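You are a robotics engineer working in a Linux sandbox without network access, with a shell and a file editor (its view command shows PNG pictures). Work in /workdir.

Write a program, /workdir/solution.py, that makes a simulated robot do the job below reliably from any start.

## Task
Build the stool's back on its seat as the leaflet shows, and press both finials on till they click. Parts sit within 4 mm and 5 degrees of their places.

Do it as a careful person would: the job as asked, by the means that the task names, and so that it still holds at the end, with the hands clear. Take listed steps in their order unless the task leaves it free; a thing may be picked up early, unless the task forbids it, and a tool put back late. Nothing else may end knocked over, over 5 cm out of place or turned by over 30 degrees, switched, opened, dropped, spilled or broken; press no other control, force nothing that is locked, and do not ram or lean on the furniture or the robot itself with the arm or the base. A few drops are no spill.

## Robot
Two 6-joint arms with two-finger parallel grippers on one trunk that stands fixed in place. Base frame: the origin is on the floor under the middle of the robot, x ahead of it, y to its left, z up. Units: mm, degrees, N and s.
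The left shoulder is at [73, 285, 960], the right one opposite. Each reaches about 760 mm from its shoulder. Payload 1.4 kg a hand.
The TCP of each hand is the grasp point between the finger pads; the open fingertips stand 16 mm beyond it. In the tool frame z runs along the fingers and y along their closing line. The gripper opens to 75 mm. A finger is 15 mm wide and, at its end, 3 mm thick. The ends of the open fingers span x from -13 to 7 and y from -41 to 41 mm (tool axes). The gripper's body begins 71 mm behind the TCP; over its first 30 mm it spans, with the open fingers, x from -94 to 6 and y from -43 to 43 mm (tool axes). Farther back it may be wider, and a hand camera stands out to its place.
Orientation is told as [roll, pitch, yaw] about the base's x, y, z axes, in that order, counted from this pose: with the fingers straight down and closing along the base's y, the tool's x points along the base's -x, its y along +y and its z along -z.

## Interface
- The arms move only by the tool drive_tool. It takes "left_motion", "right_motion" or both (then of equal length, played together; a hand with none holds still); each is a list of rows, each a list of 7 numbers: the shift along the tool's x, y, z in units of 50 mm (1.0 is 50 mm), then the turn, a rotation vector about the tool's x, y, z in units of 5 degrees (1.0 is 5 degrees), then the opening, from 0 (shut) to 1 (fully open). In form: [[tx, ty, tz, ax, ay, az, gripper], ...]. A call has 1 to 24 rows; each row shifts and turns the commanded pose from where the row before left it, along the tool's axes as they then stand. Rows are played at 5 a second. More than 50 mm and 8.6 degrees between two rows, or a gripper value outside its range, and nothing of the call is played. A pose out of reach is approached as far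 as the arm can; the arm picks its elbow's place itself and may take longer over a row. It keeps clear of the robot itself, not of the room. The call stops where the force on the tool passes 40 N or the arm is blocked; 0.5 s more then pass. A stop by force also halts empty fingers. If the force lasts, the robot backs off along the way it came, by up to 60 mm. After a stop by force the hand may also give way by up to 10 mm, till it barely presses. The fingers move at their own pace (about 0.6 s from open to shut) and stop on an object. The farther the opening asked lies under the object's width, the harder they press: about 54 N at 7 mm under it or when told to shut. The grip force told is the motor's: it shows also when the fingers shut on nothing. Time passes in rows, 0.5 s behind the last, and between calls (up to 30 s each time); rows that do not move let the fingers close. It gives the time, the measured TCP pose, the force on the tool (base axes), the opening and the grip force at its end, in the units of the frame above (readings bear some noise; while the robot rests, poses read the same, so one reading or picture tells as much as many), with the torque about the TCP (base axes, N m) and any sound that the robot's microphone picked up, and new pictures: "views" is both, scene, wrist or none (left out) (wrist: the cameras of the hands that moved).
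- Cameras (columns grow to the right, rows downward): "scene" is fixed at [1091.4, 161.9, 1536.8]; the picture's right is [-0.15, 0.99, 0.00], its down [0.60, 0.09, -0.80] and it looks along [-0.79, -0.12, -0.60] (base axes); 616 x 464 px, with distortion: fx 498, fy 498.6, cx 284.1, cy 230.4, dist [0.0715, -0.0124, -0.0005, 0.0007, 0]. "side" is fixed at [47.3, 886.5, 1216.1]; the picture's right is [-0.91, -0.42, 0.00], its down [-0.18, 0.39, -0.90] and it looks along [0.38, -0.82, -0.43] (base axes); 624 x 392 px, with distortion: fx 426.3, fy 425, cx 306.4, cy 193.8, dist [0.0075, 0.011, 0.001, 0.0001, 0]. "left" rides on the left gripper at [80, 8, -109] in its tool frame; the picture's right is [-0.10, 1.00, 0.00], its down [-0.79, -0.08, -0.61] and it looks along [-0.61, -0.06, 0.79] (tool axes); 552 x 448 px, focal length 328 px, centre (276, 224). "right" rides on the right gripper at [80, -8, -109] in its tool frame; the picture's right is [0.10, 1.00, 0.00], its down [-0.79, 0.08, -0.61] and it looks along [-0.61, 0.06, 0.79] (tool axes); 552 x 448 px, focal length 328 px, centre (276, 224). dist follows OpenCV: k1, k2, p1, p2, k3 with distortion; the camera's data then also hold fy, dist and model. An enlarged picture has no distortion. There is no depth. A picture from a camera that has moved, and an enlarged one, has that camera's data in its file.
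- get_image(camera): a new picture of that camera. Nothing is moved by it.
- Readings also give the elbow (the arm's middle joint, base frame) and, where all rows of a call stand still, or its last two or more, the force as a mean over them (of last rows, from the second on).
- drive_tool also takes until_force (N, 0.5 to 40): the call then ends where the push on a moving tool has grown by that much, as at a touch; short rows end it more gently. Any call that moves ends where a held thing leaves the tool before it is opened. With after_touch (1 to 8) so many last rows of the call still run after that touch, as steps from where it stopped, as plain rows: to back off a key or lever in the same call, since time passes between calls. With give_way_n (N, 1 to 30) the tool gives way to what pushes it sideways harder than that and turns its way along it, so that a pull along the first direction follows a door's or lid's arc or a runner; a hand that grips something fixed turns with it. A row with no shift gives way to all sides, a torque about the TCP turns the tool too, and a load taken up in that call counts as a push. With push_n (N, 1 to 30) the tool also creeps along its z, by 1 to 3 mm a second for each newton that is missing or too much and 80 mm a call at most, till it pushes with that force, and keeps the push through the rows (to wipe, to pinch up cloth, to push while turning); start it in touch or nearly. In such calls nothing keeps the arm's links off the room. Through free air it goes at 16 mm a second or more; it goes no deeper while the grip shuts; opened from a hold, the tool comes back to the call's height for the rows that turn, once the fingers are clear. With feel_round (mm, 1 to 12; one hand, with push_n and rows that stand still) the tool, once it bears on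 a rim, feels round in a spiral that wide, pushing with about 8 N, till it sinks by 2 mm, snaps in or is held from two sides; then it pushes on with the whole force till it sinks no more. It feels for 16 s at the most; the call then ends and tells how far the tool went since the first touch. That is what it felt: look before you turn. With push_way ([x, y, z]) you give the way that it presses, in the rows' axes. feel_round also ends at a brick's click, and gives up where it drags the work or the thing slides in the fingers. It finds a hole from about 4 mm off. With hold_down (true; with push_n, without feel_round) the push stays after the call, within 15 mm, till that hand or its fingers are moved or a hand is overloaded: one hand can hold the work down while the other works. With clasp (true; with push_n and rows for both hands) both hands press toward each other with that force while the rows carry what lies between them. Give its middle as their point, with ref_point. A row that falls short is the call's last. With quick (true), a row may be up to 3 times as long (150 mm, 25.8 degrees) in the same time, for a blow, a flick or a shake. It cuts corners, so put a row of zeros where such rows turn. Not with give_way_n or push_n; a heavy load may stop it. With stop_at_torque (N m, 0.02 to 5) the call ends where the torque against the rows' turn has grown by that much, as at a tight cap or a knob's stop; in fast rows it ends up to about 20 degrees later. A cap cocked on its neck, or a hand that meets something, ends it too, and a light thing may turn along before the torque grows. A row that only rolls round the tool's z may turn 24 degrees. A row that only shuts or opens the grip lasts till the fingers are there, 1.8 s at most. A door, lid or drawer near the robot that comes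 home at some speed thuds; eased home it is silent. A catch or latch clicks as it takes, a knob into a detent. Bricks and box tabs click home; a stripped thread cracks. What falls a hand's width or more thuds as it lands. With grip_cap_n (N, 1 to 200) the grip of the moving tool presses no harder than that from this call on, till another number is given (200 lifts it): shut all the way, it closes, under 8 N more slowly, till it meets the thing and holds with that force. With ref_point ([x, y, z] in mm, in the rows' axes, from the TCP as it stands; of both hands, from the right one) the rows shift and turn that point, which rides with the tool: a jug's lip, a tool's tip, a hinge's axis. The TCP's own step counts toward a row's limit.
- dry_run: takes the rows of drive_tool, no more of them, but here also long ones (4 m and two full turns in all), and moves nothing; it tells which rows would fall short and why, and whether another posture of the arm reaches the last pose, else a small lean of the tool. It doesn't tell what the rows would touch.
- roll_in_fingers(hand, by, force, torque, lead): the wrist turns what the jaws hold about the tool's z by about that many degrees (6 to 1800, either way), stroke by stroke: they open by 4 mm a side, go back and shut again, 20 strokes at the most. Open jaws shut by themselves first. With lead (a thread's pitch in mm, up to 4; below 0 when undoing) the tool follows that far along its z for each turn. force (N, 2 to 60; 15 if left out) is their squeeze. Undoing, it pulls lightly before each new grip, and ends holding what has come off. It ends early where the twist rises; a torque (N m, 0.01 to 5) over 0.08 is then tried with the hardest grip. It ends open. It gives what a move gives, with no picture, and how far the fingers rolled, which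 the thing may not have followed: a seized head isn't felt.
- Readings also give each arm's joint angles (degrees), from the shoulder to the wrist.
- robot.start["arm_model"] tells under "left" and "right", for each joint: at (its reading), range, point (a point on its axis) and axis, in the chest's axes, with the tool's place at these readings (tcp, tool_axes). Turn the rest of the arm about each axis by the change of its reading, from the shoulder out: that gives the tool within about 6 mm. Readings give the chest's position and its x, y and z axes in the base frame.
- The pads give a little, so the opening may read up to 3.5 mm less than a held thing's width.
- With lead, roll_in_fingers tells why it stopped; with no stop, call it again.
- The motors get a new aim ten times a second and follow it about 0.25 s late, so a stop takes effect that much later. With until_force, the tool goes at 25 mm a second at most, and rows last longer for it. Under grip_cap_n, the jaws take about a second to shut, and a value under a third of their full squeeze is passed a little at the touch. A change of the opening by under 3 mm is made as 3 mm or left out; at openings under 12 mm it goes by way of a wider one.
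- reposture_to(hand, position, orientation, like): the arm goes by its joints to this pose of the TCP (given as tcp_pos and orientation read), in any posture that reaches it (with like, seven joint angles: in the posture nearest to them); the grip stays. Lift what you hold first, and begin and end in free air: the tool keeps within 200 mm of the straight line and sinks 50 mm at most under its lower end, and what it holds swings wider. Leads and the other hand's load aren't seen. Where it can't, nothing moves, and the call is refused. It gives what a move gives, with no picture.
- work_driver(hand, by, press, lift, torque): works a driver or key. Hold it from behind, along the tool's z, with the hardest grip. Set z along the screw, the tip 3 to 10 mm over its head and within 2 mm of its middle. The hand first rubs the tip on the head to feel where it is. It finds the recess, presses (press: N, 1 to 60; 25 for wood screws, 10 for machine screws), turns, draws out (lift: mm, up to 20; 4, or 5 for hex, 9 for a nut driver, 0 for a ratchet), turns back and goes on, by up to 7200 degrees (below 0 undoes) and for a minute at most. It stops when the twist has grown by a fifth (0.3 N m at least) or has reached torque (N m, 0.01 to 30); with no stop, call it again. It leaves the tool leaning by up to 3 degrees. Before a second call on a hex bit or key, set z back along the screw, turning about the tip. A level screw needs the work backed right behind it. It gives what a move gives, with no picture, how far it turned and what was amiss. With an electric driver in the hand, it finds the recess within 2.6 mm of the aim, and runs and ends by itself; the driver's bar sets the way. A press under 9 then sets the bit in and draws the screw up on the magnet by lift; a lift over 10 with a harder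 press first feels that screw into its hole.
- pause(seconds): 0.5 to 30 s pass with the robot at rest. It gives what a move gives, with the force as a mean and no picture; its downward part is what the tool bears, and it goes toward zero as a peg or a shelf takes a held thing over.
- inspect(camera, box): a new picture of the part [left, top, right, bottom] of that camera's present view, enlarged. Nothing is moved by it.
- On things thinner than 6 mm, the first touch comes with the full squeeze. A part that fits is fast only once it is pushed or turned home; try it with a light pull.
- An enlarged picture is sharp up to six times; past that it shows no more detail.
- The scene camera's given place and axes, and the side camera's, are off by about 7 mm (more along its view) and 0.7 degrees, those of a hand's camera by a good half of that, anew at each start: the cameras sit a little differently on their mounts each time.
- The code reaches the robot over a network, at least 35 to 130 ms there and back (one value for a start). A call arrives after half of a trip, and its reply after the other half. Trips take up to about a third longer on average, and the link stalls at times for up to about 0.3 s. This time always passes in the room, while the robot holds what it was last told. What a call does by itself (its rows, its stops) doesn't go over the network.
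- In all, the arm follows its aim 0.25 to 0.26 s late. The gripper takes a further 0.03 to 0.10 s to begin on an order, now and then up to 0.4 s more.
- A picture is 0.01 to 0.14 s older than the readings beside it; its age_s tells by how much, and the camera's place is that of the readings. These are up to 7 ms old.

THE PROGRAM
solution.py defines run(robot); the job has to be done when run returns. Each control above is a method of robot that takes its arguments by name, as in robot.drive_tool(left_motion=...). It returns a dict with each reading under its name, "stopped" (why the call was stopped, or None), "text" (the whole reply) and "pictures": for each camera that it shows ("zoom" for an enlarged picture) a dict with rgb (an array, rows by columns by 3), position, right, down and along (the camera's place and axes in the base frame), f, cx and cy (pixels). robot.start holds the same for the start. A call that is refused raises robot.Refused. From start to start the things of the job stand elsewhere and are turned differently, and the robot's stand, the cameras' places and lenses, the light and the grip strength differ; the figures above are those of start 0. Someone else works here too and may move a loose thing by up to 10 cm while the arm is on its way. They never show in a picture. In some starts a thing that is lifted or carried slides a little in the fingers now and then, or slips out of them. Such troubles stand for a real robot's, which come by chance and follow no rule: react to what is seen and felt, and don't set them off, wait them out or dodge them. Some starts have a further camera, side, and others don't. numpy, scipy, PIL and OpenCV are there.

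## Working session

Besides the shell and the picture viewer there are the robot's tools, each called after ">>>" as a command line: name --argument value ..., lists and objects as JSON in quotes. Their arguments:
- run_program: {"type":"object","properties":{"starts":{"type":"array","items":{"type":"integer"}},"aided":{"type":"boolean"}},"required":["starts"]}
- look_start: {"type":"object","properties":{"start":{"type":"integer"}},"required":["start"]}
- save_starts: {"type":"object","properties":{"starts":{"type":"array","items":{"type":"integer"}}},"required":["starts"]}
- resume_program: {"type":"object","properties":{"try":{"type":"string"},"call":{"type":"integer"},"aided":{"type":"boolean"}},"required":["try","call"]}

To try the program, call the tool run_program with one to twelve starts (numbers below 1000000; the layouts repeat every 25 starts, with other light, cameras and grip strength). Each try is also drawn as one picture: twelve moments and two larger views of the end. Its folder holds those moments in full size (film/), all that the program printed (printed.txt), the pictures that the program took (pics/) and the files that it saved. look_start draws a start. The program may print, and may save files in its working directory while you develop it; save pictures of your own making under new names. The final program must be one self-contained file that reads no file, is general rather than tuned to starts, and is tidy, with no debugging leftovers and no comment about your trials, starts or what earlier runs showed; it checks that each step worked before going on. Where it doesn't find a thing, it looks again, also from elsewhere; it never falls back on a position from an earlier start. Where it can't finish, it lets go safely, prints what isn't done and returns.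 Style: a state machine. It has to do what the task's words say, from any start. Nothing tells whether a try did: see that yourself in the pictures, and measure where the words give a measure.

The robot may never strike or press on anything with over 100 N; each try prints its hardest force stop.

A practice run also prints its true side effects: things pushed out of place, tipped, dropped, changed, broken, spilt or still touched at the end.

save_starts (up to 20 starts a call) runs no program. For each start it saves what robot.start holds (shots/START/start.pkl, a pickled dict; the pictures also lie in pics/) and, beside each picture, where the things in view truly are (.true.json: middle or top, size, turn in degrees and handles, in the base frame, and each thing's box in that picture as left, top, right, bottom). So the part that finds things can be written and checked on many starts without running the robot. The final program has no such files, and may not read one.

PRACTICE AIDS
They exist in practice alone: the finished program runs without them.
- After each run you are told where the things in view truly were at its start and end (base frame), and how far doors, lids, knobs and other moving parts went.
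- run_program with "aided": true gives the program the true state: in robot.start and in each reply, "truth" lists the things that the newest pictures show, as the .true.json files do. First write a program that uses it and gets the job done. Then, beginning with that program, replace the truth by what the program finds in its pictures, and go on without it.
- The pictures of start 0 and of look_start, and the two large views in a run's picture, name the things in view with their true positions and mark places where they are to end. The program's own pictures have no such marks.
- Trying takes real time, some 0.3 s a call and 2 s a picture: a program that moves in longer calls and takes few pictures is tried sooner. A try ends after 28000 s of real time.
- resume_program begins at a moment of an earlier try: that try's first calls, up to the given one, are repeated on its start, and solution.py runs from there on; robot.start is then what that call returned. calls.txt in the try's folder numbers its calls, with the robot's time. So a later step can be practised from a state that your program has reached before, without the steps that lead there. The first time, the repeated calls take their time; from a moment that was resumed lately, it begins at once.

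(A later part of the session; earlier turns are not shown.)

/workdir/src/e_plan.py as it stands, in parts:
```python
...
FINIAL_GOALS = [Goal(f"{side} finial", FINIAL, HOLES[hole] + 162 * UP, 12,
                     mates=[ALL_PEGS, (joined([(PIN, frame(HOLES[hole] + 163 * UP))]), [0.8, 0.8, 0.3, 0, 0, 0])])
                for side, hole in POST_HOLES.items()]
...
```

```bash
cd /workdir && cat src/dbg.py && cat tools/b.sh tools/res.py tools/sf.py && ls runs dev tools
```

```text
# ===== development only
import pickle, traceback, time, io, base64, zlib, sys
np.set_printoptions(precision=1, suppress=True, linewidth=200)
class Logged:
    def __init__(s, robot):
        s.r = robot; s.start = robot.start; s.Refused = robot.Refused; s.log = []; s.clock = 0
        s.log.append(dict(name='start', kw={}, reply=s.strip(robot.start)))
    def strip(s, r):
        e = {k: v for k, v in r.items() if k != 'pictures'}
        e['pictures'] = {c: {k: v for k, v in p.items() if k != 'rgb'} for c, p in r.get('pictures', {}).items()}
        return e
    def __getattr__(s, name):
        if name.startswith('__'): raise AttributeError(name)
        def call(**kw):
            try: r = getattr(s.r, name)(**kw)
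            except s.Refused as e:
                s.log.append(dict(name=name, kw=kw, refused=str(e))); print('REFUSED', name, e); raise
            s.log.append(dict(name=name, kw=kw, reply=s.strip(r)))
            if r.get('stopped'): print('STOPPED', s.n, r['stopped'])
            for k in r:
                if 'sound' in k or 'hear' in k: print('  SOUND', s.n, k, r[k])
            if 'clock' in r: s.clock = r['clock']
            return r
        return call
    @property
    def n(s): return len(s.log) - 1 + OFFSET
    @property
    def real(s): return type(s.r).__name__ != 'Replay'
    def save(s):
        if s.real: pickle.dump(s.log, open('log.pkl', 'wb'))
OFFSET = 0; RESUME = None; KEEP = False; FITS = []; STOP_AT = None; JOB = [None]
def show(a):
    print(a.name,len(a.sightings),'zero',a.error[ZERO],'foot',a.foot,'lens',a.error[9:15],'sag',a.error[SAG],'white',a.white*100, *['%d:%.1f'%(len(s.holes),np.sqrt(((s.seen.ravel()-s.linear(a)[0])**2).mean())*FOCAL) for s in a.sightings[:12]])
def ori(p): return 'lean %.1f@%d yaw %.1f'%(lean(p),bearing(p[:3,2]),bearing(p[:3,0]))
_fit=fit
def fit(part,views,pose,spread,about=None,rounds=20):
    r=_fit(part,views,pose,spread,about,rounds)
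    if rounds>=20:
        print('   fit',part.name,'#%d'%views[0].arm.robot.n,''.join(v.arm.name[0] for v in views),place(r[0]),'moved',at(r[0],part.middle)-at(pose,part.middle),ori(r[0]),'q %.2f'%r[1])
    if KEEP and (rounds>=20 or KEEP>1): FITS.append((part,views,pose,r,views[0].arm.robot.n,[v.camera for v in views],[v.shows(apply(r[0],part.outline(place(inverse(r[0])@v.camera))[0])) for v in views]))
    return r
_approach=Arm.approach
def approach(s,pose,back,tolerance,points=((0,0,0),),tries=3):
    n=s.robot.n; _approach(s,pose,back,tolerance,points,tries); P=np.array(points,float)
    print('   approach',s.name,s.robot.n-n,'miss',*(apply(s.pose_at(s.joints),P)-apply(pose,P)),'bias',s.bias)
Arm.approach=approach
_lean_on=Arm.lean_on
def lean_on(s,rest,force):
    _lean_on(s,rest,force); print('   lean',force,'tcp',place(s.pose_at(s.joints))-place(s.pose_at(rest)),'turn',turn_of(s.pose_at(s.joints)@inverse(s.pose_at(rest))),'F',s.force,'w',s.width)
Arm.lean_on=lean_on
_sink=Arm.sink
def sink(s,pose,force,**o):
    _sink(s,pose,force,**o); print('   sink: tcp off',place(s.pose_at(s.joints))-place(pose),'turn',turn_of(s.pose_at(s.joints)@inverse(pose)),'F',s.force,'w',s.width)
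Arm.sink=sink
_let_go=Job.let_go
def let_go(s):
    a=s.move.arm; print('   release: off',at(s.held_pose,s.piece.part.middle)-at(s.target,s.piece.part.middle),ori(s.held_pose),'F',a.force,'w',a.width); _let_go(s)
Job.let_go=let_go
Arm.force=property(lambda s:np.array(s.reply.get(s.name+'_mean force',s.reply[s.name+'_force'])))
Arm.heard=''; Arm.learnt=True; Move.failures=0
def named(): return {**{p.name:p for p in (SPINDLE,POST,RAIL,FINIAL)},**{'g '+g.name:g for g in GOALS}}
def dump(job):
    ids={id(v):k for k,v in named().items()}; ids[id(job.bench.robot)]='robot'
    anchor=job.anchor; job.anchor=anchor.__name__
    class P(pickle.Pickler):
        def persistent_id(s,o):
            if isinstance(o,type) and globals().get(o.__name__) is o and o.__module__==Job.__module__: return 'class '+o.__name__
            return ids.get(id(o))
    f=io.BytesIO(); keep=[(a,a.reply) for a in job.bench.arms]
    for a,_ in keep: a.reply={k:v for k,v in a.reply.items() if k!='pictures'}
    P(f,2).dump((job,CHANCE.bit_generator.state))
    for a,r in keep: a.reply=r
    job.anchor=anchor
    return base64.b85encode(zlib.compress(f.getvalue()))
def load(text,robot):
    class U(pickle.Unpickler):
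        def persistent_load(s,k): return robot if k=='robot' else globals()[k[6:]] if k.startswith('class ') else named()[k]
    job,CHANCE.bit_generator.state=U(io.BytesIO(zlib.decompress(base64.b85decode(text)))).load()
    job.anchor=getattr(job,job.__dict__.get('anchor','choose')); job.__dict__.setdefault('searches',Counter())
    for a in job.bench.arms: a.reply=robot.start
    for k,v in Job(robot).__dict__.items() if 'left' in robot.start.get('pictures',{}) and 'right' in robot.start['pictures'] else getattr(Job,'DEFAULTS',{}).items(): job.__dict__.setdefault(k,v)
    return job
def true_things(robot):
    for e in robot.log[::-1]:
        if 'truth' in e.get('reply',{}): return e['reply']['truth']
    return []
def traced(name):
    f=getattr(Job,name)
    def state(s):
        rb=s.bench.robot; m=s.move; extra=''
        if name=='take':
            G=inverse(m.piece.pose)@m.hand
            extra='%s %s at %s cost %.0f tilt %d head %d -> %s'%(m.arm.name,m.piece.name,at(m.piece.pose,m.piece.part.middle),m.cost,(180-lean(m.hand))*(1 if m.hand[2,0]<0 else -1),bearing(m.hand[:3,1])-90,m.goal.name if m.stop is None else (at(m.stop,m.piece.part.middle),round(lean(m.stop))))
        if name!='choose': print('%s #%d t=%.0f'%(name.upper(),rb.n,rb.clock),extra)
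        if rb.real and name not in('find_seat','learn','survey'):
            STATES[rb.n,name]=dump(s); pickle.dump(STATES,open('states.pkl','wb')); rb.save()
        if STOP_AT and STOP_AT(s,name): return None
        r=f(s)
        if name=='learn': [show(a) for a in s.bench.arms]
        if name=='survey':
            print('  boxes',[(k,*b[0][:2].round().tolist(),*b[1][:2].round().tolist()) for k,b in s.space.boxes.items() if 'block' in k])
            print('  ',*['%s %s'%(p.part.name[:3],at(p.pose,p.part.middle)[:2])+(' %d'%bearing(p.pose[:3,2 if p.part.turned else 0]) if p.part in(RAIL,FINIAL) else '') for p in s.loose],'early',[p.name for p in s.early])
        return r
    state.__name__=name; setattr(Job,name,state)
STATES={}
for _n in 'find_seat learn survey choose look search take set_down fit_in press check recover give_up finish'.split():
    if hasattr(Job,_n): traced(_n)
def run(robot):
    robot=Logged(robot)
    try:
        job=JOB[0]=load(RESUME[1],robot) if RESUME else Job(robot)
        job.run(getattr(job,RESUME[0] if RESUME else 'find_seat'))
        print('END #%d t=%.0f placed %d'%(robot.n,robot.clock,len(job.placed)))
    except Exception: traceback.print_exc(file=sys.stdout)
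    finally: robot.save()
cd /workdir; cat src/[a-y]_*.py src/dbg.py "$@" > solution.py; python -m py_compile solution.py
"""res.py RUN call [state] [extra.py]: builds solution.py to resume RUN at that call"""
import sys,pickle,glob,os
D,n=sys.argv[1],int(sys.argv[2]); S=pickle.load(open(glob.glob(f'/workdir/runs/{D}*')[0]+'/states.pkl','rb'))
keys=[k for k in S if k[0]==n and (len(sys.argv)<4 or k[1]==sys.argv[3])]; print(keys); k=keys[0]
open('/workdir/dev/resume.py','w').write(f"RESUME=({k[1]!r},{S[k]!r}); OFFSET={n}\n")
os.system('sh /workdir/tools/b.sh dev/resume.py '+' '.join(sys.argv[4:]))
"""sf.py RUN call state last: resume from a checkpoint offline with the present code; draws the fits"""
import sys; sys.path.insert(0,'/workdir/tools')
from fits import *
import pickle
def from_state(D,n,state,last,own=False,quiet=False,patch=None):
    D=glob.glob(f'/workdir/runs/{D}*')[0]
    g=build(D+'/solution.py') if own else build(*sorted(glob.glob('/workdir/src/[a-y]_*.py')),'/workdir/src/dbg.py')
    import re; m=re.search(r'OFFSET=(\d+)',open(D+'/solution.py').read()); off=int(m.group(1)) if m else 0
    S=pickle.load(open(D+'/states.pkl','rb')); R=Replay(D,last-off); R.n=n-off; R.start=R.reply(n-off)
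    g.update(KEEP=True,RESUME=(state,S[n,state]),OFFSET=n)
    if patch: patch(g)
    with contextlib.redirect_stdout(io.StringIO() if quiet else sys.stdout):
        try: g['run'](R)
        except End as e: print(e)
    return g
if __name__=='__main__':
    g=from_state(sys.argv[1],int(sys.argv[2]),sys.argv[3],int(sys.argv[4]),own='own' in sys.argv)
    ims=pics(g,lambda n:True); cv2.imwrite('/workdir/tmp/a.png',mont(ims,min(4,len(ims)),448,448))
dev:
an1.py
an2.py
an3.py
an4.py
an5.py
an6.py
e1.py
e2.py
e3.py
e4.py
e5.py
kin.py
kin0.py
lib0.py
resume.py
stop1.py
stop2.py
stop3.py
stop4.py
t1.py
t10.py
t11.py
t12.py
t13.py
t14.py
t15.py
t2.py
t3.py
t4.py
t5.py
t6.py
t7.py
t8.py
t9.py
x1.py
x2.py
x3.py

runs:
002_start1
004_start0
005_start1
006_start1
006_start11
007_start1
008_start1
009_start1
010_start0
010_start1
010_start13
010_start7
011_start1
011_start13
012_start13
013_start13
014_start0
014_start13
014_start20
014_start5
015_start0
015_start13
016_start0
017_start0
018_start0
019_start0

tools:
b.sh
cache.py
fits.py
lay.py
mm.py
mont.py
replay.py
res.py
rp.py
sf.py
```

```bash
cd /workdir && sed -i 's/\[0.8, 0.8, 0.3, 0, 0, 0\]/[1.2, 1.2, 0.4, 0, 0, 0]/' src/e_plan.py && sh tools/b.sh
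```

```text
(no output)
```

>>> run_program --starts '[0,13,11,18,5,2]' --aided true

```text
start 0: the program ran to its end; ended at 1401 s after 662 calls; force stops 1, the hardest at 46 N; side effects: ws finial0 on the floor; picture: runs/020_start0/film.png
truly, at the start (base frame, mm): back post middle [475.0, -340.0, 842.0], turned -90.0 degrees; spindle middle [405.0, -200.0, 827.0], turned -90.0 degrees; spindle middle [335.0, -270.0, 827.0], turned -90.0 degrees; spindle middle [405.0, -270.0, 827.0], turned -90.0 degrees; spindle middle [405.0, -340.0, 827.0], turned -90.0 degrees; spindle middle [475.0, -270.0, 827.0], turned -90.0 degrees; spindle middle [335.0, -200.0, 827.0], turned -90.0 degrees; back post middle [475.0, -200.0, 842.0], turned -90.0 degrees; back rail middle [357.0, 369.0, 756.0], turned 154.0 degrees; ball finial middle [417.0, -463.0, 754.0], turned -75.0 degrees; ball finial middle [231.0, -309.0, 754.0], turned 82.0 degrees; stool seat middle [358.0, 50.0, 754.0], turned -90.0 degrees
truly, at the end (base frame, mm): back post middle [400.0, -72.0, 845.0], turned -39.0 degrees; spindle middle [465.0, 114.0, 830.0], turned 11.0 degrees; spindle middle [480.0, 28.0, 830.0], turned -93.0 degrees; spindle middle [465.0, -14.0, 830.0], turned -31.0 degrees; spindle middle [480.0, 72.0, 830.0], turned -34.0 degrees; spindle middle [437.0, -49.0, 830.0], turned -57.0 degrees; spindle middle [437.0, 149.0, 830.0], turned -54.0 degrees; back post middle [400.0, 172.0, 845.0], turned -65.0 degrees; back rail middle [439.0, 50.0, 914.0], turned -90.0 degrees; ball finial middle [76.0, -360.0, 14.0], turned 105.0 degrees; ball finial middle [400.0, 173.0, 949.0], turned -170.0 degrees; leaflet middle [660.0, 316.0, 873.0],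 turned -86.0 degrees; stool seat middle [358.0, 50.0, 754.0], turned -90.0 degrees
ad -266 -> (array([-112., -105.,   22.]), 0)
   fit finial #518 r [ -93.4 -298.5  -14.9] moved [-0.8  0.3  1.5] lean 79.0@81 yaw 81.6 q 0.92
   approach right 2 miss [ 12.6 -20.3   7.5] bias [-5.1  2.3  5.2 -3.7  1.1  1.6]
SET_DOWN #523 t=1126 
STOPPED 528 stopped in row 6 (right hand): the held thing left the tool; the commanded pose is now the measured one
the right arm was stopped: stopped in row 6 (right hand): the held thing left the tool; the commanded pose is now the measured one
RECOVER #528 t=1140 
SEARCH #531 t=1145 
  SOUND 532 heard thud, thud
LOOK #546 t=1168 
   fit finial #551 r [141.2  36.9  11.1] moved [-0.5  0.  -0.1] lean 79.0@-118 yaw -118.2 q 0.63
no way was found to move a finial
RECOVER #551 t=1179 
LOOK #554 t=1189 
   fit finial #559 l [144.6  21.2  11.6] moved [-0.4 -0.  -0. ] lean 79.0@-153 yaw -153.1 q 0.63
LOOK #559 t=1199 
   fit finial #562 l [99.5 28.  10.1] moved [ 0.1 -0.  -0.2] lean 79.0@165 yaw 165.8 q 0.03
the finial is not where it was
RECOVER #562 t=1207 
SEARCH #563 t=1210 
SEARCH #599 t=1267 
LOOK #602 t=1273 
   fit finial #605 r [-223.3 -562.7  -18. ] moved [0.5 2.8 0. ] lean 79.0@-100 yaw -100.0 q 0.39
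LOOK #605 t=1280 
   fit finial #608 r [-257.6 -743.5  -30.2] moved [0. 0. 0.] lean 0.0@0 yaw 0.0 q 0.00
LOOK #608 t=1287 
   fit finial #611 r [-373.  -849.   -27.3] moved [-0.2  0.1  0. ] lean 0.0@0 yaw 0.0 q 0.00
LOOK #611 t=1292 
   fit finial #614 r [-366.1 -965.4  -25.2] moved [-0.2  0.3  0.1] lean 0.0@0 yaw 0.0 q 0.43
LOOK #614 t=1298 
   fit finial #617 r [-392.2 -994.2  -20.2] moved [-0.4  0.3 -0.3] lean 79.0@176 yaw 176.8 q 0.59
TAKE #617 t=1304 right finial no. 14 at [-413.8 -993.   -16. ] cost 53 tilt 49 head -135 -> (array([-112.,  105.,   15.]), 79)
   fit finial #620 r [-401.6 -991.6  -17.4] moved [-9.4  2.6  2.8] lean 79.0@176 yaw 176.8 q 0.31
the finial is not seen in front of the hand
RECOVER #620 t=1314 
LOOK #623 t=1320 
   fit finial #626 r [-402.7 -954.6  -22. ] moved [-0.4 -0.6 -0.5] lean 79.0@-102 yaw -102.1 q 0.39
the finial is not where it was
RECOVER #626 t=1324 
SEARCH #627 t=1327 
LOOK #651 t=1367 
   fit finial #654 r [ 106.8 -119.1   10.3] moved [ 0.2  0.5 -0.1] lean 79.0@148 yaw 148.3 q 0.75
no way was found to move a finial
RECOVER #654 t=1373 
LOOK #655 t=1381 
   fit finial #658 r [  98.5 -107.2    8.8] moved [-2.3 -1.3 -0.3] lean 79.0@-143 yaw -143.7 q 0.71
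no way was found to move a finial
GIVE_UP #658 t=1386 
not done: right finial
FINISH #658 t=1386 
END #662 t=1401 placed 10

start 13: the program ran to its end; ended at 447 s after 215 calls; force stops 0; side effects: none; picture: runs/020_start13/film.png
truly, at the start (base frame, mm): back post middle [575.0, -290.0, 842.0], turned -90.0 degrees; spindle middle [505.0, -150.0, 827.0], turned -90.0 degrees; spindle middle [435.0, -220.0, 827.0], turned -90.0 degrees; spindle middle [505.0, -220.0, 827.0], turned -90.0 degrees; spindle middle [505.0, -290.0, 827.0], turned -90.0 degrees; spindle middle [575.0, -220.0, 827.0], turned -90.0 degrees; spindle middle [435.0, -150.0, 827.0], turned -90.0 degrees; back post middle [575.0, -150.0, 842.0], turned -90.0 degrees; back rail middle [449.0, 456.0, 756.0], turned 118.0 degrees; ball finial middle [336.0, -244.0, 754.0], turned -146.0 degrees; ball finial middle [290.0, -130.0, 754.0], turned -95.0 degrees; stool seat middle [457.0, 100.0, 754.0], turned -90.0 degrees
truly, at the end (base frame, mm): back post middle [575.0, -290.0, 842.0], turned -90.0 degrees; spindle middle [505.0, -150.0, 827.0], turned -90.0 degrees; spindle middle [490.0, 40.0, 776.0], turned -45.0 degrees; spindle middle [505.0, -220.0, 827.0], turned -90.0 degrees; spindle middle [565.0, 163.0, 830.0], turned -37.0 degrees; spindle middle [575.0, -220.0, 827.0], turned -90.0 degrees; spindle middle [537.0, 198.0, 830.0], turned -63.0 degrees; back post middle [575.0, -150.0, 842.0], turned -90.0 degrees; back rail middle [449.0, 456.0, 756.0], turned 118.0 degrees; ball finial middle [334.0, -242.0, 754.0], turned 170.0 degrees; ball finial middle [290.0, -130.0, 754.0], turned -95.0 degrees; stool seat middle [457.0, 100.0, 754.0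], turned -90.0 degrees
s [ 0.5  2.5 -3.3  6.8  0.7  0.2]
   fit spindle #154 rl [134.1  24.9  13.8] moved [-0.1  0.5 -0.6] lean 1.3@-157 yaw 37.2 q 0.77
   approach right 3 miss [2.6 3.1 6.7] bias [ 0.4  2.8 -2.9  7.9  0.8  0.4]
   fit spindle #159 rl [132.9  25.6  13.7] moved [0.3 0.1 0.7] lean 1.3@-139 yaw 37.6 q 0.78
   approach right 3 miss [2.6 2.9 6.7] bias [ 0.4  3.2 -2.6  8.8  1.1  0.3]
   fit spindle #164 rl [132.9  25.6  13.4] moved [0.2 0.6 0.4] lean 1.1@-139 yaw 37.6 q 0.78
   approach right 3 miss [2.3 2.2 5.6] bias [ 0.4  3.5 -1.4  8.   1.   0.2]
   fit spindle #169 rl [132.2  24.5  11.7] moved [-0.1 -0.1 -0.1] lean 0.5@-115 yaw 37.4 q 0.77
   approach right 3 miss [1.6 2.5 6.1] bias [ 0.4  4.  -0.9  8.   1.1 -0. ]
   fit spindle #174 rl [132.1  24.9  12.5] moved [0.3 0.1 0.2] lean 0.9@-129 yaw 37.6 q 0.77
   approach right 3 miss [2.2 2.4 5.5] bias [ 0.3  4.4 -0.6  8.7  1.2 -0.2]
   fit spindle #179 rl [131.9  24.5  13.1] moved [ 0.1 -0.4  1.4] lean 0.9@-120 yaw 37.5 q 0.76
STOPPED 180 stopped in row 15 (right hand): the arm was blocked (hand on something outside); the commanded pose is now the measured one
the right arm was stopped: stopped in row 15 (right hand): the arm was blocked (hand on something outside); the commanded pose is now the measured one
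RECOVER #180 t=376 
FIT_IN #183 t=383 
the spindle cannot be put there as it is held
RECOVER #183 t=383 
SET_DOWN #186 t=389 
the spindle cannot be put there as it is held
RECOVER #186 t=389 
SET_DOWN #189 t=395 
the spindle cannot be put there as it is held
RECOVER #189 t=395 
SET_DOWN #192 t=402 
the spindle cannot be put there as it is held
RECOVER #192 t=402 
SET_DOWN #195 t=408 
the spindle cannot be put there as it is held
RECOVER #195 t=408 
SET_DOWN #198 t=415 
the spindle cannot be put there as it is held
RECOVER #198 t=415 
SET_DOWN #200 t=418 
the spindle cannot be put there as it is held
RECOVER #200 t=418 
SET_DOWN #202 t=420 
the spindle cannot be put there as it is held
RECOVER #202 t=420 
SET_DOWN #204 t=424 
the spindle cannot be put there as it is held
RECOVER #204 t=424 
SET_DOWN #206 t=426 
the spindle cannot be put there as it is held
RECOVER #206 t=426 
SET_DOWN #208 t=429 
the spindle cannot be put there as it is held
GIVE_UP #208 t=429 
not done: spindle 4, spindle 3, spindle 2, spindle 1, left post, right post, rail, left finial, right finial
SET_DOWN #208 t=429 
   release: off [-17.6 -13.4 -36.5] lean 59.9@41 yaw 29.7 F [ 4.   3.5 14.6] w 13.5
FINISH #211 t=437 
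END #215 t=447 placed 2

start 11: the program ran to its end; ended at 1160 s after 561 calls; force stops 0; side effects: none; picture: runs/020_start11/film.png
truly, at the start (base frame, mm): back post middle [575.0, -290.0, 842.0], turned -90.0 degrees; spindle middle [505.0, -150.0, 827.0], turned -90.0 degrees; spindle middle [435.0, -220.0, 827.0], turned -90.0 degrees; spindle middle [505.0, -220.0, 827.0], turned -90.0 degrees; spindle middle [505.0, -290.0, 827.0], turned -90.0 degrees; spindle middle [575.0, -220.0, 827.0], turned -90.0 degrees; spindle middle [435.0, -150.0, 827.0], turned -90.0 degrees; back post middle [575.0, -150.0, 842.0], turned -90.0 degrees; back rail middle [506.0, 460.0, 756.0], turned 62.0 degrees; ball finial middle [344.0, -97.0, 754.0], turned 144.0 degrees; ball finial middle [707.0, -106.0, 754.0], turned -47.0 degrees; stool seat middle [458.0, 100.0, 754.0], turned -90.0 degrees
truly, at the end (base frame, mm): back post middle [500.0, -22.0, 845.0], turned -59.0 degrees; spindle middle [565.0, 36.0, 830.0], turned -66.0 degrees; spindle middle [580.0, 122.0, 830.0], turned -24.0 degrees; spindle middle [580.0, 78.0, 830.0], turned -48.0 degrees; spindle middle [565.0, 164.0, 830.0], turned -36.0 degrees; spindle middle [537.0, 1.0, 830.0], turned -71.0 degrees; spindle middle [537.0, 199.0, 830.0], turned -55.0 degrees; back post middle [499.0, 222.0, 845.0], turned -56.0 degrees; back rail middle [539.0, 100.0, 914.0], turned -90.0 degrees; ball finial middle [500.0, -22.0, 949.0], turned 125.0 degrees; ball finial middle [500.0, 222.0, 949.0], turned -20.0 degrees; stool seat middle [458.0, 100.0, 754.0], turned -90.0 degrees
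 0.1 q 0.70
   fit group #536 l [-1.2  1.2 -0.2] moved [-1.2  1.2 -0.2] lean 0.0@0 yaw 0.0 q 0.58
   fit finial #536 rl [  46.9 -121.3  180.6] moved [-1.   1.1  0.9] lean 0.3@126 yaw -7.5 q 0.77
   sink: tcp off [ 2.4  2.  12. ] turn [ 0.9 -1.9 -0.1] F [1.8 1.1 5.3] w 27.8
   approach right 1 miss [-0.8  0.1  0. ] bias [-0.2 -0.9  0.9 -0.8 -0.4 -0.2]
   fit group #542 r [ 0.1  0.8 -6.8] moved [ 0.3  1.9 -7. ] lean 0.5@77 yaw 0.3 q 0.79
   fit group #542 r [-2.8  0.6 -0.2] moved [-2.8  0.6 -0.2] lean 0.0@0 yaw 0.0 q 0.56
   fit group #542 l [ 1.6  0.2 -0.7] moved [ 1.8  0.2 -1.1] lean 0.3@45 yaw -0.1 q 0.67
   fit group #542 l [-0.5  1.  -0.2] moved [-0.5  1.  -0.2] lean 0.0@0 yaw 0.0 q 0.71
   fit finial #542 rl [  49.6 -125.5  179.1] moved [ 1.6 -2.6 -1. ] lean 1.2@148 yaw -7.6 q 0.66
   fit finial #542 rl [  49.9 -125.8  179. ] moved [ 1.5 -2.8 -1.1] lean 2.1@155 yaw -7.6 q 0.67
   approach right 1 miss [ 0.1 -0.6  0.4] bias [-0.2 -0.8  0.7 -0.7 -0.5 -0.2]
   fit group #545 r [ 1.   1.1 -0.2] moved [0.7 1.6 0.2] lean 0.2@-179 yaw 0.3 q 0.82
   fit group #545 r [-1.2 -2.5 -0.3] moved [-1.2 -2.5 -0.3] lean 0.0@0 yaw 0.0 q 0.47
   fit group #545 l [ 1.2  0.1 -0.8] moved [ 1.4  0.5 -1.1] lean 0.4@56 yaw 0.0 q 0.67
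   fit group #545 l [-0.5  0.4 -0. ] moved [-0.5  0.4 -0. ] lean 0.0@0 yaw 0.0 q 0.67
   fit finial #545 rl [  46.4 -121.2  181.4] moved [-1.7  2.4  1. ] lean 1.1@26 yaw -7.6 q 0.82
   sink: tcp off [ 0.9  1.1 12.9] turn [ 0.9 -1.6  0. ] F [5.8 3.6 5.8] w 27.8
   approach right 1 miss [0.3 0.1 0.6] bias [-0.2 -1.   1.2 -1.  -0.4 -0.1]
   fit group #551 r [-0.1  1.1 -3. ] moved [-0.   1.6 -3.1] lean 0.4@78 yaw 0.0 q 0.80
   fit group #551 r [-0.9 -1.7 -0.2] moved [-0.9 -1.7 -0.2] lean 0.0@0 yaw 0.0 q 0.50
   fit group #551 l [ 1.3  0.5 -0.3] moved [ 1.4  0.8 -0.4] lean 0.2@68 yaw 0.0 q 0.67
   fit group #551 l [-0.2  0.4 -0.1] moved [-0.2  0.4 -0.1] lean 0.0@0 yaw 0.0 q 0.69
   fit finial #551 rl [  49.3 -123.5  180. ] moved [ 0.6 -0.8 -0.6] lean 0.1@-172 yaw -7.5 q 0.71
   sink: tcp off [ 0.6 -0.6  2.6] turn [ 0.4 -0.6  0.1] F [4.5 2.2 3.7] w 27.8
PRESS #552 t=1138 
   lean 10 tcp [-0.2 -1.8 -4. ] turn [-0.5  0.3 -0.1] F [ 3.3  1.4 14.7] w 27.8
  SOUND 554 heard snap
   lean 14 tcp [-0.8 -3.9 -5.8] turn [-1.   0.3 -0.2] F [ 1.5  2.2 16.2] w 27.8
   lean 0 tcp [ 1.  -3.2 -1.3] turn [-0.7 -0.6 -0.2] F [-2.5 -0.6 -2.6] w 27.8
   release: off [ 1.7 -3.9  1.4] lean 1.2@162 yaw -7.6 F [-2.5 -0.6 -2.6] w 27.8
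FINISH #557 t=1151 
END #561 t=1160 placed 11

start 18: the program ran to its end; ended at 976 s after 461 calls; force stops 0; side effects: none; picture: runs/020_start18/film.png
truly, at the start (base frame, mm): back post middle [575.0, -340.0, 842.0], turned -90.0 degrees; spindle middle [505.0, -200.0, 827.0], turned -90.0 degrees; spindle middle [435.0, -270.0, 827.0], turned -90.0 degrees; spindle middle [505.0, -270.0, 827.0], turned -90.0 degrees; spindle middle [505.0, -340.0, 827.0], turned -90.0 degrees; spindle middle [575.0, -270.0, 827.0], turned -90.0 degrees; spindle middle [435.0, -200.0, 827.0], turned -90.0 degrees; back post middle [575.0, -200.0, 842.0], turned -90.0 degrees; back rail middle [495.0, 427.0, 756.0], turned -90.0 degrees; ball finial middle [327.0, -235.0, 754.0], turned -127.0 degrees; ball finial middle [722.0, -132.0, 754.0], turned 46.0 degrees; stool seat middle [458.0, 50.0, 754.0], turned -90.0 degrees
truly, at the end (base frame, mm): back post middle [500.0, 172.0, 845.0], turned -79.0 degrees; spindle middle [565.0, -14.0, 830.0], turned -57.0 degrees; spindle middle [580.0, 72.0, 830.0], turned -1.0 degrees; spindle middle [580.0, 28.0, 830.0], turned -39.0 degrees; spindle middle [565.0, 114.0, 830.0], turned -35.0 degrees; spindle middle [537.0, -49.0, 830.0], turned -69.0 degrees; spindle middle [537.0, 149.0, 830.0], turned -57.0 degrees; back post middle [500.0, -72.0, 845.0], turned -75.0 degrees; back rail middle [539.0, 50.0, 914.0], turned -90.0 degrees; ball finial middle [500.0, 172.0, 949.0], turned -112.0 degrees; ball finial middle [500.0, -72.0, 949.0], turned 88.0 degrees; stool seat middle [458.0, 50.0, 754.0], turned -90.0 degrees
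  0.1  0.1 -1. ]
FIT_IN #431 t=910 
   fit group #437 r [-2.3 -0.8  0.1] moved [-2.  -0.2 -0.2] lean 0.2@-9 yaw 0.4 q 0.83
   fit group #437 r [-0.2 -0.4  0. ] moved [-0.2 -0.4  0. ] lean 0.0@0 yaw 0.0 q 0.72
   fit group #437 l [1.4 0.8 0.9] moved [1.7 0.9 0.4] lean 0.3@33 yaw -0.1 q 0.70
   fit group #437 l [ 0.2 -0.3  0.1] moved [ 0.2 -0.3  0.1] lean 0.0@0 yaw 0.0 q 0.69
   fit finial #437 rl [  53.6 -121.4  200.8] moved [ 1.7  2.6 -0.6] lean 1.3@-160 yaw -15.1 q 0.85
   approach right 3 miss [2.1 0.4 1.4] bias [ 0.1  1.2  0.5 -1.   0.3 -0.9]
   fit group #442 r [-1.5 -0.6 -0.7] moved [-1.5  0.  -0.7] lean 0.0@3 yaw 0.4 q 0.82
   fit group #442 r [-3.6  0.6 -0.3] moved [-3.6  0.6 -0.3] lean 0.0@0 yaw 0.0 q 0.62
   fit group #442 l [1.2 0.6 0.9] moved [1.5 0.9 0.5] lean 0.3@47 yaw 0.0 q 0.67
   fit group #442 l [-0.1  0.2  0. ] moved [-0.1  0.2  0. ] lean 0.0@0 yaw 0.0 q 0.73
   fit finial #442 rl [  52.1 -124.3  180.1] moved [ 1.5 -1.8 -1.4] lean 0.7@-170 yaw -15.1 q 0.71
   approach right 3 miss [-1.  -0.   0.3] bias [ 0.3  1.2  0.6 -1.   0.5 -0.9]
   fit group #447 r [-1.2 -2.4 -0.6] moved [-1.2 -1.8 -0.8] lean 0.1@35 yaw 0.3 q 0.85
   fit group #447 r [0.6 0.1 0.1] moved [0.6 0.1 0.1] lean 0.0@0 yaw 0.0 q 0.58
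   fit group #447 l [1.3 1.2 0.3] moved [1.5 1.3 0. ] lean 0.3@62 yaw -0.1 q 0.64
   fit group #447 l [-0.1  0.4 -0. ] moved [-0.1  0.4 -0. ] lean 0.0@0 yaw 0.0 q 0.87
   fit finial #447 rl [  45.2 -121.5  181.8] moved [-1.4  1.6  1.5] lean 2.2@12 yaw -15.0 q 0.80
   approach right 2 miss [-0.   0.8  0.9] bias [ 0.3  0.8  1.2 -1.4  0.5 -0.9]
   fit group #451 r [-0.5 -1.2 -0.7] moved [-0.4 -0.9 -0.8] lean 0.1@-47 yaw 0.2 q 0.85
   fit group #451 r [-0.3 -0.7  0.1] moved [-0.3 -0.7  0.1] lean 0.0@0 yaw 0.0 q 0.46
   fit group #451 l [1.8 0.8 0.6] moved [2.1 1.1 0.2] lean 0.4@49 yaw -0.0 q 0.65
   fit group #451 l [-0.6  0.7 -0.1] moved [-0.6  0.7 -0.1] lean 0.0@0 yaw 0.0 q 0.78
   fit finial #451 rl [  48.3 -121.8  180.8] moved [-0.1  0.2 -0. ] lean 0.2@-159 yaw -14.9 q 0.80
   sink: tcp off [1.6 1.7 2.3] turn [ 0.3 -0.8  0.1] F [4.6 2.4 5.8] w 28.5
PRESS #452 t=953 
   lean 10 tcp [-2.3 -0.4 -3. ] turn [0.  0.1 0.1] F [ 1.1 -0.7 12.6] w 28.5
  SOUND 454 heard snap
   lean 14 tcp [-4.6 -1.9 -4.7] turn [-0.4  0.7  0.1] F [ 0.9  0.2 16.8] w 28.5
   lean 0 tcp [-2.5 -2.4 -0.7] turn [-0.4 -0.1 -0.1] F [-4.8 -2.  -3. ] w 28.5
   release: off [-0.8 -0.7  1.6] lean 0.8@177 yaw -15.0 F [-4.8 -2.  -3. ] w 28.5
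FINISH #457 t=966 
END #461 t=976 placed 11

start 5: the program ran to its end; ended at 1198 s after 571 calls; force stops 0; side effects: none; picture: runs/020_start5/film.png
truly, at the start (base frame, mm): back post middle [475.0, -340.0, 842.0], turned -90.0 degrees; spindle middle [405.0, -200.0, 827.0], turned -90.0 degrees; spindle middle [335.0, -270.0, 827.0], turned -90.0 degrees; spindle middle [405.0, -270.0, 827.0], turned -90.0 degrees; spindle middle [405.0, -340.0, 827.0], turned -90.0 degrees; spindle middle [475.0, -270.0, 827.0], turned -90.0 degrees; spindle middle [335.0, -200.0, 827.0], turned -90.0 degrees; back post middle [475.0, -200.0, 842.0], turned -90.0 degrees; back rail middle [430.0, 371.0, 756.0], turned -36.0 degrees; ball finial middle [557.0, -10.0, 754.0], turned 156.0 degrees; ball finial middle [210.0, -198.0, 754.0], turned -105.0 degrees; stool seat middle [358.0, 50.0, 754.0], turned -90.0 degrees
truly, at the end (base frame, mm): back post middle [399.0, -72.0, 845.0], turned -56.0 degrees; spindle middle [465.0, 114.0, 830.0], turned -34.0 degrees; spindle middle [480.0, 28.0, 830.0], turned -11.0 degrees; spindle middle [465.0, -14.0, 830.0], turned -34.0 degrees; spindle middle [480.0, 72.0, 830.0], turned -34.0 degrees; spindle middle [437.0, -49.0, 830.0], turned -56.0 degrees; spindle middle [437.0, 149.0, 830.0], turned -51.0 degrees; back post middle [400.0, 172.0, 845.0], turned -73.0 degrees; back rail middle [439.0, 50.0, 914.0], turned -90.0 degrees; ball finial middle [400.0, 172.0, 949.0], turned -63.0 degrees; ball finial middle [290.0, -227.0, 754.0], turned -37.0 degrees; stool seat middle [358.0, 50.0, 754.0], turned -90.0 degrees; leaflet middle [721.0, 444.0, 873.0], turned -87.0 degrees
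)
   fit finial #507 r [ -79.1 -288.6  -17.4] moved [0.4 2.6 0.3] lean 79.0@59 yaw 59.2 q 0.83
   approach right 2 miss [-45.6 -48.6   7.1] bias [-2.7  2.1 10.2 -9.2  4.4  0.9]
the finial was not gripped
RECOVER #511 t=1073 
LOOK #514 t=1077 
   fit finial #517 r [ -81.2 -290.2  -15.1] moved [0.1 0.2 0.1] lean 79.0@59 yaw 59.2 q 0.90
TAKE #517 t=1081 right finial no. 12 at [ -70.2 -271.7  -10.9] cost 51 tilt 4 head 0 -> (array([-112.,  -35.,   15.]), 79)
   fit finial #520 r [ -76.  -290.9  -14.9] moved [ 5.2 -0.7  0.2] lean 79.0@59 yaw 59.2 q 0.69
   approach right 2 miss [-37.2 -38.7   4.7] bias [-1.5  3.3  9.  -8.   3.2  2.1]
the finial was not gripped
RECOVER #524 t=1095 
LOOK #527 t=1100 
   fit finial #530 r [ -78.3 -294.8  -14.5] moved [ 1.  -0.2  0.1] lean 79.0@58 yaw 58.1 q 0.80
TAKE #530 t=1104 right finial no. 12 at [ -66.9 -276.4  -10.3] cost 54 tilt 15 head 7 -> (array([-112., -105.,   15.]), 79)
   fit finial #533 r [ -78.3 -294.8  -14.5] moved [0. 0. 0.] lean 79.0@58 yaw 58.1 q 0.00
the finial is not seen in front of the hand
RECOVER #533 t=1110 
LOOK #536 t=1114 
   fit finial #539 r [ -76.  -295.   -15.6] moved [ 0.1  0.1 -0.1] lean 79.0@53 yaw 54.0 q 0.76
no way was found to move a finial
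RECOVER #539 t=1118 
LOOK #540 t=1124 
   fit finial #543 r [ -41.5 -269.6  -17.4] moved [ 0.2 -0.2 -0. ] lean 79.0@-159 yaw -159.9 q 0.90
no way was found to move a finial
RECOVER #543 t=1128 
LOOK #544 t=1133 
   fit finial #547 r [ -75.8 -293.8  -16.1] moved [-0.  -0.2  0.3] lean 79.0@54 yaw 54.5 q 0.82
no way was found to move a finial
RECOVER #547 t=1137 
LOOK #548 t=1142 
   fit finial #551 r [ -74.2 -292.4  -16.4] moved [-0.  -0.  -0.2] lean 79.0@54 yaw 54.7 q 0.78
no way was found to move a finial
RECOVER #551 t=1146 
LOOK #552 t=1152 
   fit finial #555 r [ -76.3 -294.4  -14.6] moved [0.  0.  0.1] lean 79.0@54 yaw 55.0 q 0.89
no way was found to move a finial
RECOVER #555 t=1156 
LOOK #556 t=1161 
   fit finial #559 r [ -75.7 -294.5  -15.2] moved [ 0.   0.  -0.1] lean 79.0@55 yaw 55.7 q 0.85
no way was found to move a finial
RECOVER #559 t=1165 
LOOK #560 t=1170 
   fit finial #563 r [ -75.3 -294.7  -16.4] moved [-0.1  0.   0. ] lean 79.0@55 yaw 55.1 q 0.79
no way was found to move a finial
RECOVER #563 t=1174 
LOOK #564 t=1181 
   fit finial #567 r [ -75.9 -294.8  -15.2] moved [-0.3  0.2  0.2] lean 79.0@54 yaw 54.8 q 0.89
no way was found to move a finial
GIVE_UP #567 t=1185 
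not done: right finial
FINISH #567 t=1185 
END #571 t=1198 placed 10

start 2: the program ran to its end; ended at 678 s after 345 calls; force stops 0; side effects: none; picture: runs/020_start2/film.png
truly, at the start (base frame, mm): back post middle [525.0, -290.0, 842.0], turned -90.0 degrees; spindle middle [455.0, -150.0, 827.0], turned -90.0 degrees; spindle middle [385.0, -220.0, 827.0], turned -90.0 degrees; spindle middle [455.0, -220.0, 827.0], turned -90.0 degrees; spindle middle [455.0, -290.0, 827.0], turned -90.0 degrees; spindle middle [525.0, -220.0, 827.0], turned -90.0 degrees; spindle middle [385.0, -150.0, 827.0], turned -90.0 degrees; back post middle [525.0, -150.0, 842.0], turned -90.0 degrees; back rail middle [452.0, 400.0, 756.0], turned -1.0 degrees; ball finial middle [372.0, -104.0, 754.0], turned 152.0 degrees; ball finial middle [368.0, -387.0, 754.0], turned 148.0 degrees; stool seat middle [408.0, 100.0, 754.0], turned -90.0 degrees
truly, at the end (base frame, mm): back post middle [529.0, -303.0, 842.0], turned -78.0 degrees; spindle middle [530.0, 121.0, 830.0], turned -12.0 degrees; spindle middle [376.0, -214.0, 827.0], turned -79.0 degrees; spindle middle [464.0, -219.0, 827.0], turned -89.0 degrees; spindle middle [515.0, 163.0, 830.0], turned -51.0 degrees; spindle middle [525.0, -220.0, 827.0], turned -90.0 degrees; spindle middle [487.0, 198.0, 830.0], turned -52.0 degrees; back post middle [525.0, -150.0, 842.0], turned -90.0 degrees; back rail middle [452.0, 400.0, 756.0], turned -1.0 degrees; ball finial middle [371.0, -107.0, 754.0], turned -163.0 degrees; ball finial middle [368.0, -387.0, 754.0], turned 148.0 degrees; stool seat middle [407.0, 99.0, 754.0], turned -90.0 degrees; carpenter pencil middle [839.0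, -393.0, 743.0], turned -84.0 degrees
.9] lean 3.1@-145 yaw -0.0 q 0.85
TAKE #255 t=533 right spindle no. 6 at [ -27.7 -325.9   51.7] cost 6 tilt 56 head 52 -> spindle 3
   fit group #258 r [-18.2   8.7  -6.9] moved [-5.  12.9 -2.9] lean 0.8@71 yaw 2.3 q 0.50
   fit spindle #258 r [ -29.  -315.5  -34. ] moved [ 0.1 -0.1  0.2] lean 2.7@-152 yaw 2.3 q 0.87
   approach right 2 miss [150.5 -98.8  41.5] bias [ 4.3 12.3 -1.7 -5.8  6.9  1.6]
the spindle was not gripped
RECOVER #263 t=548 
the right arm cannot reach along the way
RECOVER #265 t=552 
the right arm cannot reach along the way
RECOVER #267 t=555 
LOOK #268 t=556 
   fit spindle #274 rr [ -24.  -323.3  -31.8] moved [0. 0. 0.] lean 3.1@-145 yaw -0.0 q 0.00
LOOK #274 t=564 
   fit spindle #282 rr [ 123.2 -129.9  -46.7] moved [ -0.5  -5.2 -22.7] lean 68.3@-95 yaw -94.5 q 0.58
   fit spindle #282 rr [ 112.9 -282.1   25. ] moved [-1.2  2.7  6.2] lean 98.1@88 yaw -92.5 q 0.53
LOOK #282 t=575 
   fit spindle #288 ll [  69.3 -118.5   17.3] moved [ 2.3 -6.1 -1.9] lean 96.8@107 yaw -81.6 q 0.13
   fit spindle #288 ll [32.1 44.1 12.7] moved [ 5.5 -4.8  9.3] lean 86.1@-79 yaw -87.1 q 0.07
the spindle is not where it was
RECOVER #288 t=585 
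SEARCH #289 t=589 
LOOK #292 t=593 
   fit spindle #298 rr [   6.  -446.2  -18.6] moved [0. 0. 0.] lean 89.0@-80 yaw -80.2 q 0.00
   fit spindle #298 rr [  33.7 -611.2  -18.6] moved [0. 0. 0.] lean 89.0@99 yaw 99.8 q 0.00
the spindle is not where it was
RECOVER #298 t=601 
SEARCH #299 t=603 
LOOK #302 t=606 
   fit spindle #308 ll [121.7 -17.9 -24.6] moved [2.3 2.9 0.1] lean 0.5@-154 yaw -0.0 q 0.06
the spindle is not where it was
RECOVER #308 t=616 
SEARCH #309 t=619 
LOOK #312 t=622 
   fit spindle #318 rr [  96.8 -426.9  -18.5] moved [0. 0. 0.] lean 90.4@-66 yaw 112.9 q 0.00
   fit spindle #318 rr [ 164.1 -580.   -18.5] moved [0. 0. 0.] lean 90.4@113 yaw -67.1 q 0.00
the spindle is not where it was
RECOVER #318 t=633 
SEARCH #319 t=635 
LOOK #323 t=640 
   fit spindle #329 ll [126.3 -23.  -22.8] moved [ 1.8 -2.5  0.2] lean 1.0@-168 yaw 0.0 q 0.09
the spindle is not where it was
RECOVER #329 t=649 
SEARCH #330 t=653 
LOOK #333 t=657 
   fit spindle #341 rr [ 136.7 -504.1    8.7] moved [-0.  0.  0.] lean 91.3@112 yaw -67.6 q 0.00
   fit spindle #341 rr [  72.1 -349.9    8.7] moved [-0.  0.  0.] lean 91.3@-67 yaw 112.4 q 0.00
the spindle is not where it was
GIVE_UP #341 t=669 
not done: spindle 3, spindle 2, spindle 1, left post, right post, rail, left finial, right finial
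FINISH #341 t=669 
END #345 t=678 placed 3
```

```bash
cd /workdir && grep -v "fit group" runs/020_start13/printed.txt | cut -c1-220 | head -70
```

```text
FIND_SEAT #0 t=0 
LEARN #3 t=3 
left 7 zero [-0.7  0.  -0.2 -0.5 -1.2  1. ] foot [-399.1  202.   191.2] lens [-0.   1.3 -0.6 -0.7 -0.1  0. ] sag [-0.1 -0.3  0.2] white [108.6  99.3  92.2] 8:0.3 8:0.4 8:0.6 8:0.5 6:0.4 8:1.2 5:0.8
right 6 zero [-0.7  0.7  0.3  2.   0.1 -2.4] foot [-387.8 -398.   196.9] lens [ 4.7 -1.6 -6.   0.6 -0.  -0. ] sag [-0.1 -0.3  0.2] white [103.2 100.8  95.8] 8:0.6 8:0.6 7:1.4 8:1.1 8:1.1 6:1.1
SURVEY #43 t=68 
  boxes [('block 0', -50.0, -427.0, 154.0, -214.0), ('block 1', -104.0, -193.0, -32.0, -169.0)]
   pos [ 122.9 -394.6] pos [ 122.4 -254.1] spi [ -18.8 -253.8] spi [ 122.6 -325.3] spi [  52.3 -394.9] spi [ -18.4 -324.2] spi [  51.3 -254.5] spi [  51.2 -324.7] rai [ -4.4 363.4] -152 fin [-167.4 -233.1] 85 fin [-118. 
TAKE #64 t=100 right spindle no. 3 at [ -18.8 -253.8   60.6] cost 6 tilt 54 head 22 -> spindle 6
   fit spindle #67 r [ -17.5 -253.1  -23.2] moved [ 0.1  0.2 -0. ] lean 0.7@101 yaw -0.4 q 0.88
   approach right 2 miss [-1.8 -1.5 -1.9] bias [ 0.2 -0.2 -0.3 -0.   0.   0.2]
FIT_IN #72 t=142 
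   fit spindle #78 rl [ 85.1 100.2  32.6] moved [ 0.8 -0.3  0.7] lean 0.9@-17 yaw 23.0 q 0.73
   approach right 2 miss [-0.4 -0.5 -0. ] bias [ 0.2  0.1 -0.6 -0.  -0.   0. ]
   fit spindle #82 rl [86.8 98.2  2.5] moved [-0.1 -0.7 -2.2] lean 0.1@-77 yaw 22.3 q 0.82
   approach right 2 miss [-0.3 -0.5  1.2] bias [ 0.3  0.4 -1.   0.1  0.4  0.1]
   fit spindle #86 rl [86.  99.4  7.4] moved [-0.6  0.5  0.7] lean 0.2@-147 yaw 22.7 q 0.82
   sink: tcp off [-0.7  0.2  0. ] turn [-0.1 -0.1  0.1] F [0.7 1.  3.3] w 16.3
CHECK #87 t=171 
   release: off [-0.7  0.3  0. ] lean 0.1@124 yaw 22.6 F [0.7 1.  3.3] w 16.3
   fit spindle #91 rl [ 86.4  99.5 -18.8] moved [-0.7 -0.3  1.2] lean 0.3@-145 yaw 22.5 q 0.92
TAKE #91 t=175 right spindle no. 5 at [  52.3 -394.9   60.6] cost 7 tilt 58 head 0 -> spindle 5
   fit spindle #94 r [  51.6 -395.6  -25.4] moved [ 0.8  0.  -0. ] lean 1.4@83 yaw -0.5 q 0.59
   approach right 1 miss [ 4.1 -0.7 -2. ] bias [ 0.3 -0.1 -0.5  0.2  0.3  0.2]
FIT_IN #98 t=196 
   fit spindle #105 rl [109.9  61.1  26.6] moved [-0.4 -0.5  2.3] lean 2.4@32 yaw 52.1 q 0.82
   approach right 3 miss [1.  1.4 2.1] bias [ 0.1  0.2 -0.3  0.   0.2  0.2]
   fit spindle #110 rl [116.9  65.6   8.8] moved [-0.  -0.5  0.8] lean 1.1@-156 yaw 52.4 q 0.82
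   approach right 3 miss [-0.2 -0.1  0.3] bias [ 0.1  0.2 -0.  -0.3  0.3  0.1]
   fit spindle #115 rl [115.5  64.7   5.7] moved [ 0.2 -0.2 -0.8] lean 0.4@-103 yaw 52.5 q 0.84
   sink: tcp off [-0.4 -0.7 -0.6] turn [ 0.2  0.1 -0. ] F [-1.4 -1.6  4.3] w 15.4
CHECK #116 t=235 
   release: off [-0.3 -0.7 -0.6] lean 0.2@-55 yaw 52.5 F [-1.4 -1.6  4.3] w 15.4
   fit spindle #120 rl [115.9  63.8 -18.7] moved [ 0.1 -0.8  1.3] lean 0.5@173 yaw 52.5 q 0.91
TAKE #120 t=240 right spindle no. 6 at [ -18.4 -324.2   60.6] cost 7 tilt 54 head 0 -> spindle 4
   fit spindle #123 r [ -18.8 -327.   -24.3] moved [ 0.2 -0.1 -0.1] lean 1.0@85 yaw 0.5 q 0.78
   approach right 2 miss [  8.6   2.2 -20.1] bias [ 1.1 -1.  -1.2  0.9  1.5 -0.6]
FIT_IN #128 t=262 
   fit spindle #134 rl [122.5  24.7  44. ] moved [4.6 1.2 1.7] lean 1.7@32 yaw 37.5 q 0.66
   fit spindle #134 rl [121.4  24.1  43.6] moved [9.5 4.5 0.8] lean 6.6@32 yaw 37.6 q 0.69
   approach right 3 miss [ 2.5  3.1 13.9] bias [ 0.4  0.8 -3.   2.7  0.8  0. ]
   fit spindle #139 rl [131.6  25.8  21.5] moved [-2.1  0.9  1.3] lean 4.2@-153 yaw 37.7 q 0.78
   approach right 3 miss [ 5.3  4.1 12.3] bias [ 0.4  1.9 -4.6  4.5  0.7  0.1]
   fit spindle #144 rl [135.7  25.9  19.2] moved [ 0.2 -0.1  0.6] lean 3.1@-146 yaw 37.6 q 0.75
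   approach right 3 miss [ 6.2  4.  10.5] bias [ 0.4  2.1 -4.3  6.3  0.7  0.4]
   fit spindle #149 rl [135.9  26.   17.1] moved [-0.2 -0.4  0.5] lean 2.2@-139 yaw 37.2 q 0.75
   approach right 3 miss [3.6 2.4 8. ] bias [ 0.5  2.5 -3.3  6.8  0.7  0.2]
   fit spindle #154 rl [134.1  24.9  13.8] moved [-0.1  0.5 -0.6] lean 1.3@-157 yaw 37.2 q 0.77
   approach right 3 miss [2.6 3.1 6.7] bias [ 0.4  2.8 -2.9  7.9  0.8  0.4]
   fit spindle #159 rl [132.9  25.6  13.7] moved [0.3 0.1 0.7] lean 1.3@-139 yaw 37.6 q 0.78
   approach right 3 miss [2.6 2.9 6.7] bias [ 0.4  3.2 -2.6  8.8  1.1  0.3]
   fit spindle #164 rl [132.9  25.6  13.4] moved [0.2 0.6 0.4] lean 1.1@-139 yaw 37.6 q 0.78
   approach right 3 miss [2.3 2.2 5.6] bias [ 0.4  3.5 -1.4  8.   1.   0.2]
   fit spindle #169 rl [132.2  24.5  11.7] moved [-0.1 -0.1 -0.1] lean 0.5@-115 yaw 37.4 q 0.77
   approach right 3 miss [1.6 2.5 6.1] bias [ 0.4  4.  -0.9  8.   1.1 -0. ]
   fit spindle #174 rl [132.1  24.9  12.5] moved [0.3 0.1 0.2] lean 0.9@-129 yaw 37.6 q 0.77
   approach right 3 miss [2.2 2.4 5.5] bias [ 0.3  4.4 -0.6  8.7  1.2 -0.2]
   fit spindle #179 rl [131.9  24.5  13.1] moved [ 0.1 -0.4  1.4] lean 0.9@-120 yaw 37.5 q 0.76
STOPPED 180 stopped in row 15 (right hand): the arm was blocked (hand on something outside); the commanded pose is now the measured one
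the right arm was stopped: stopped in row 15 (right hand): the arm was blocked (hand on something outside); the commanded pose is now the measured one
RECOVER #180 t=376 
FIT_IN #183 t=383 
the spindle cannot be put there as it is held
RECOVER #183 t=383 
SET_DOWN #186 t=389 
the spindle cannot be put there as it is held
RECOVER #186 t=389 
SET_DOWN #189 t=395 
the spindle cannot be put there as it is held
RECOVER #189 t=395 
SET_DOWN #192 t=402 
```

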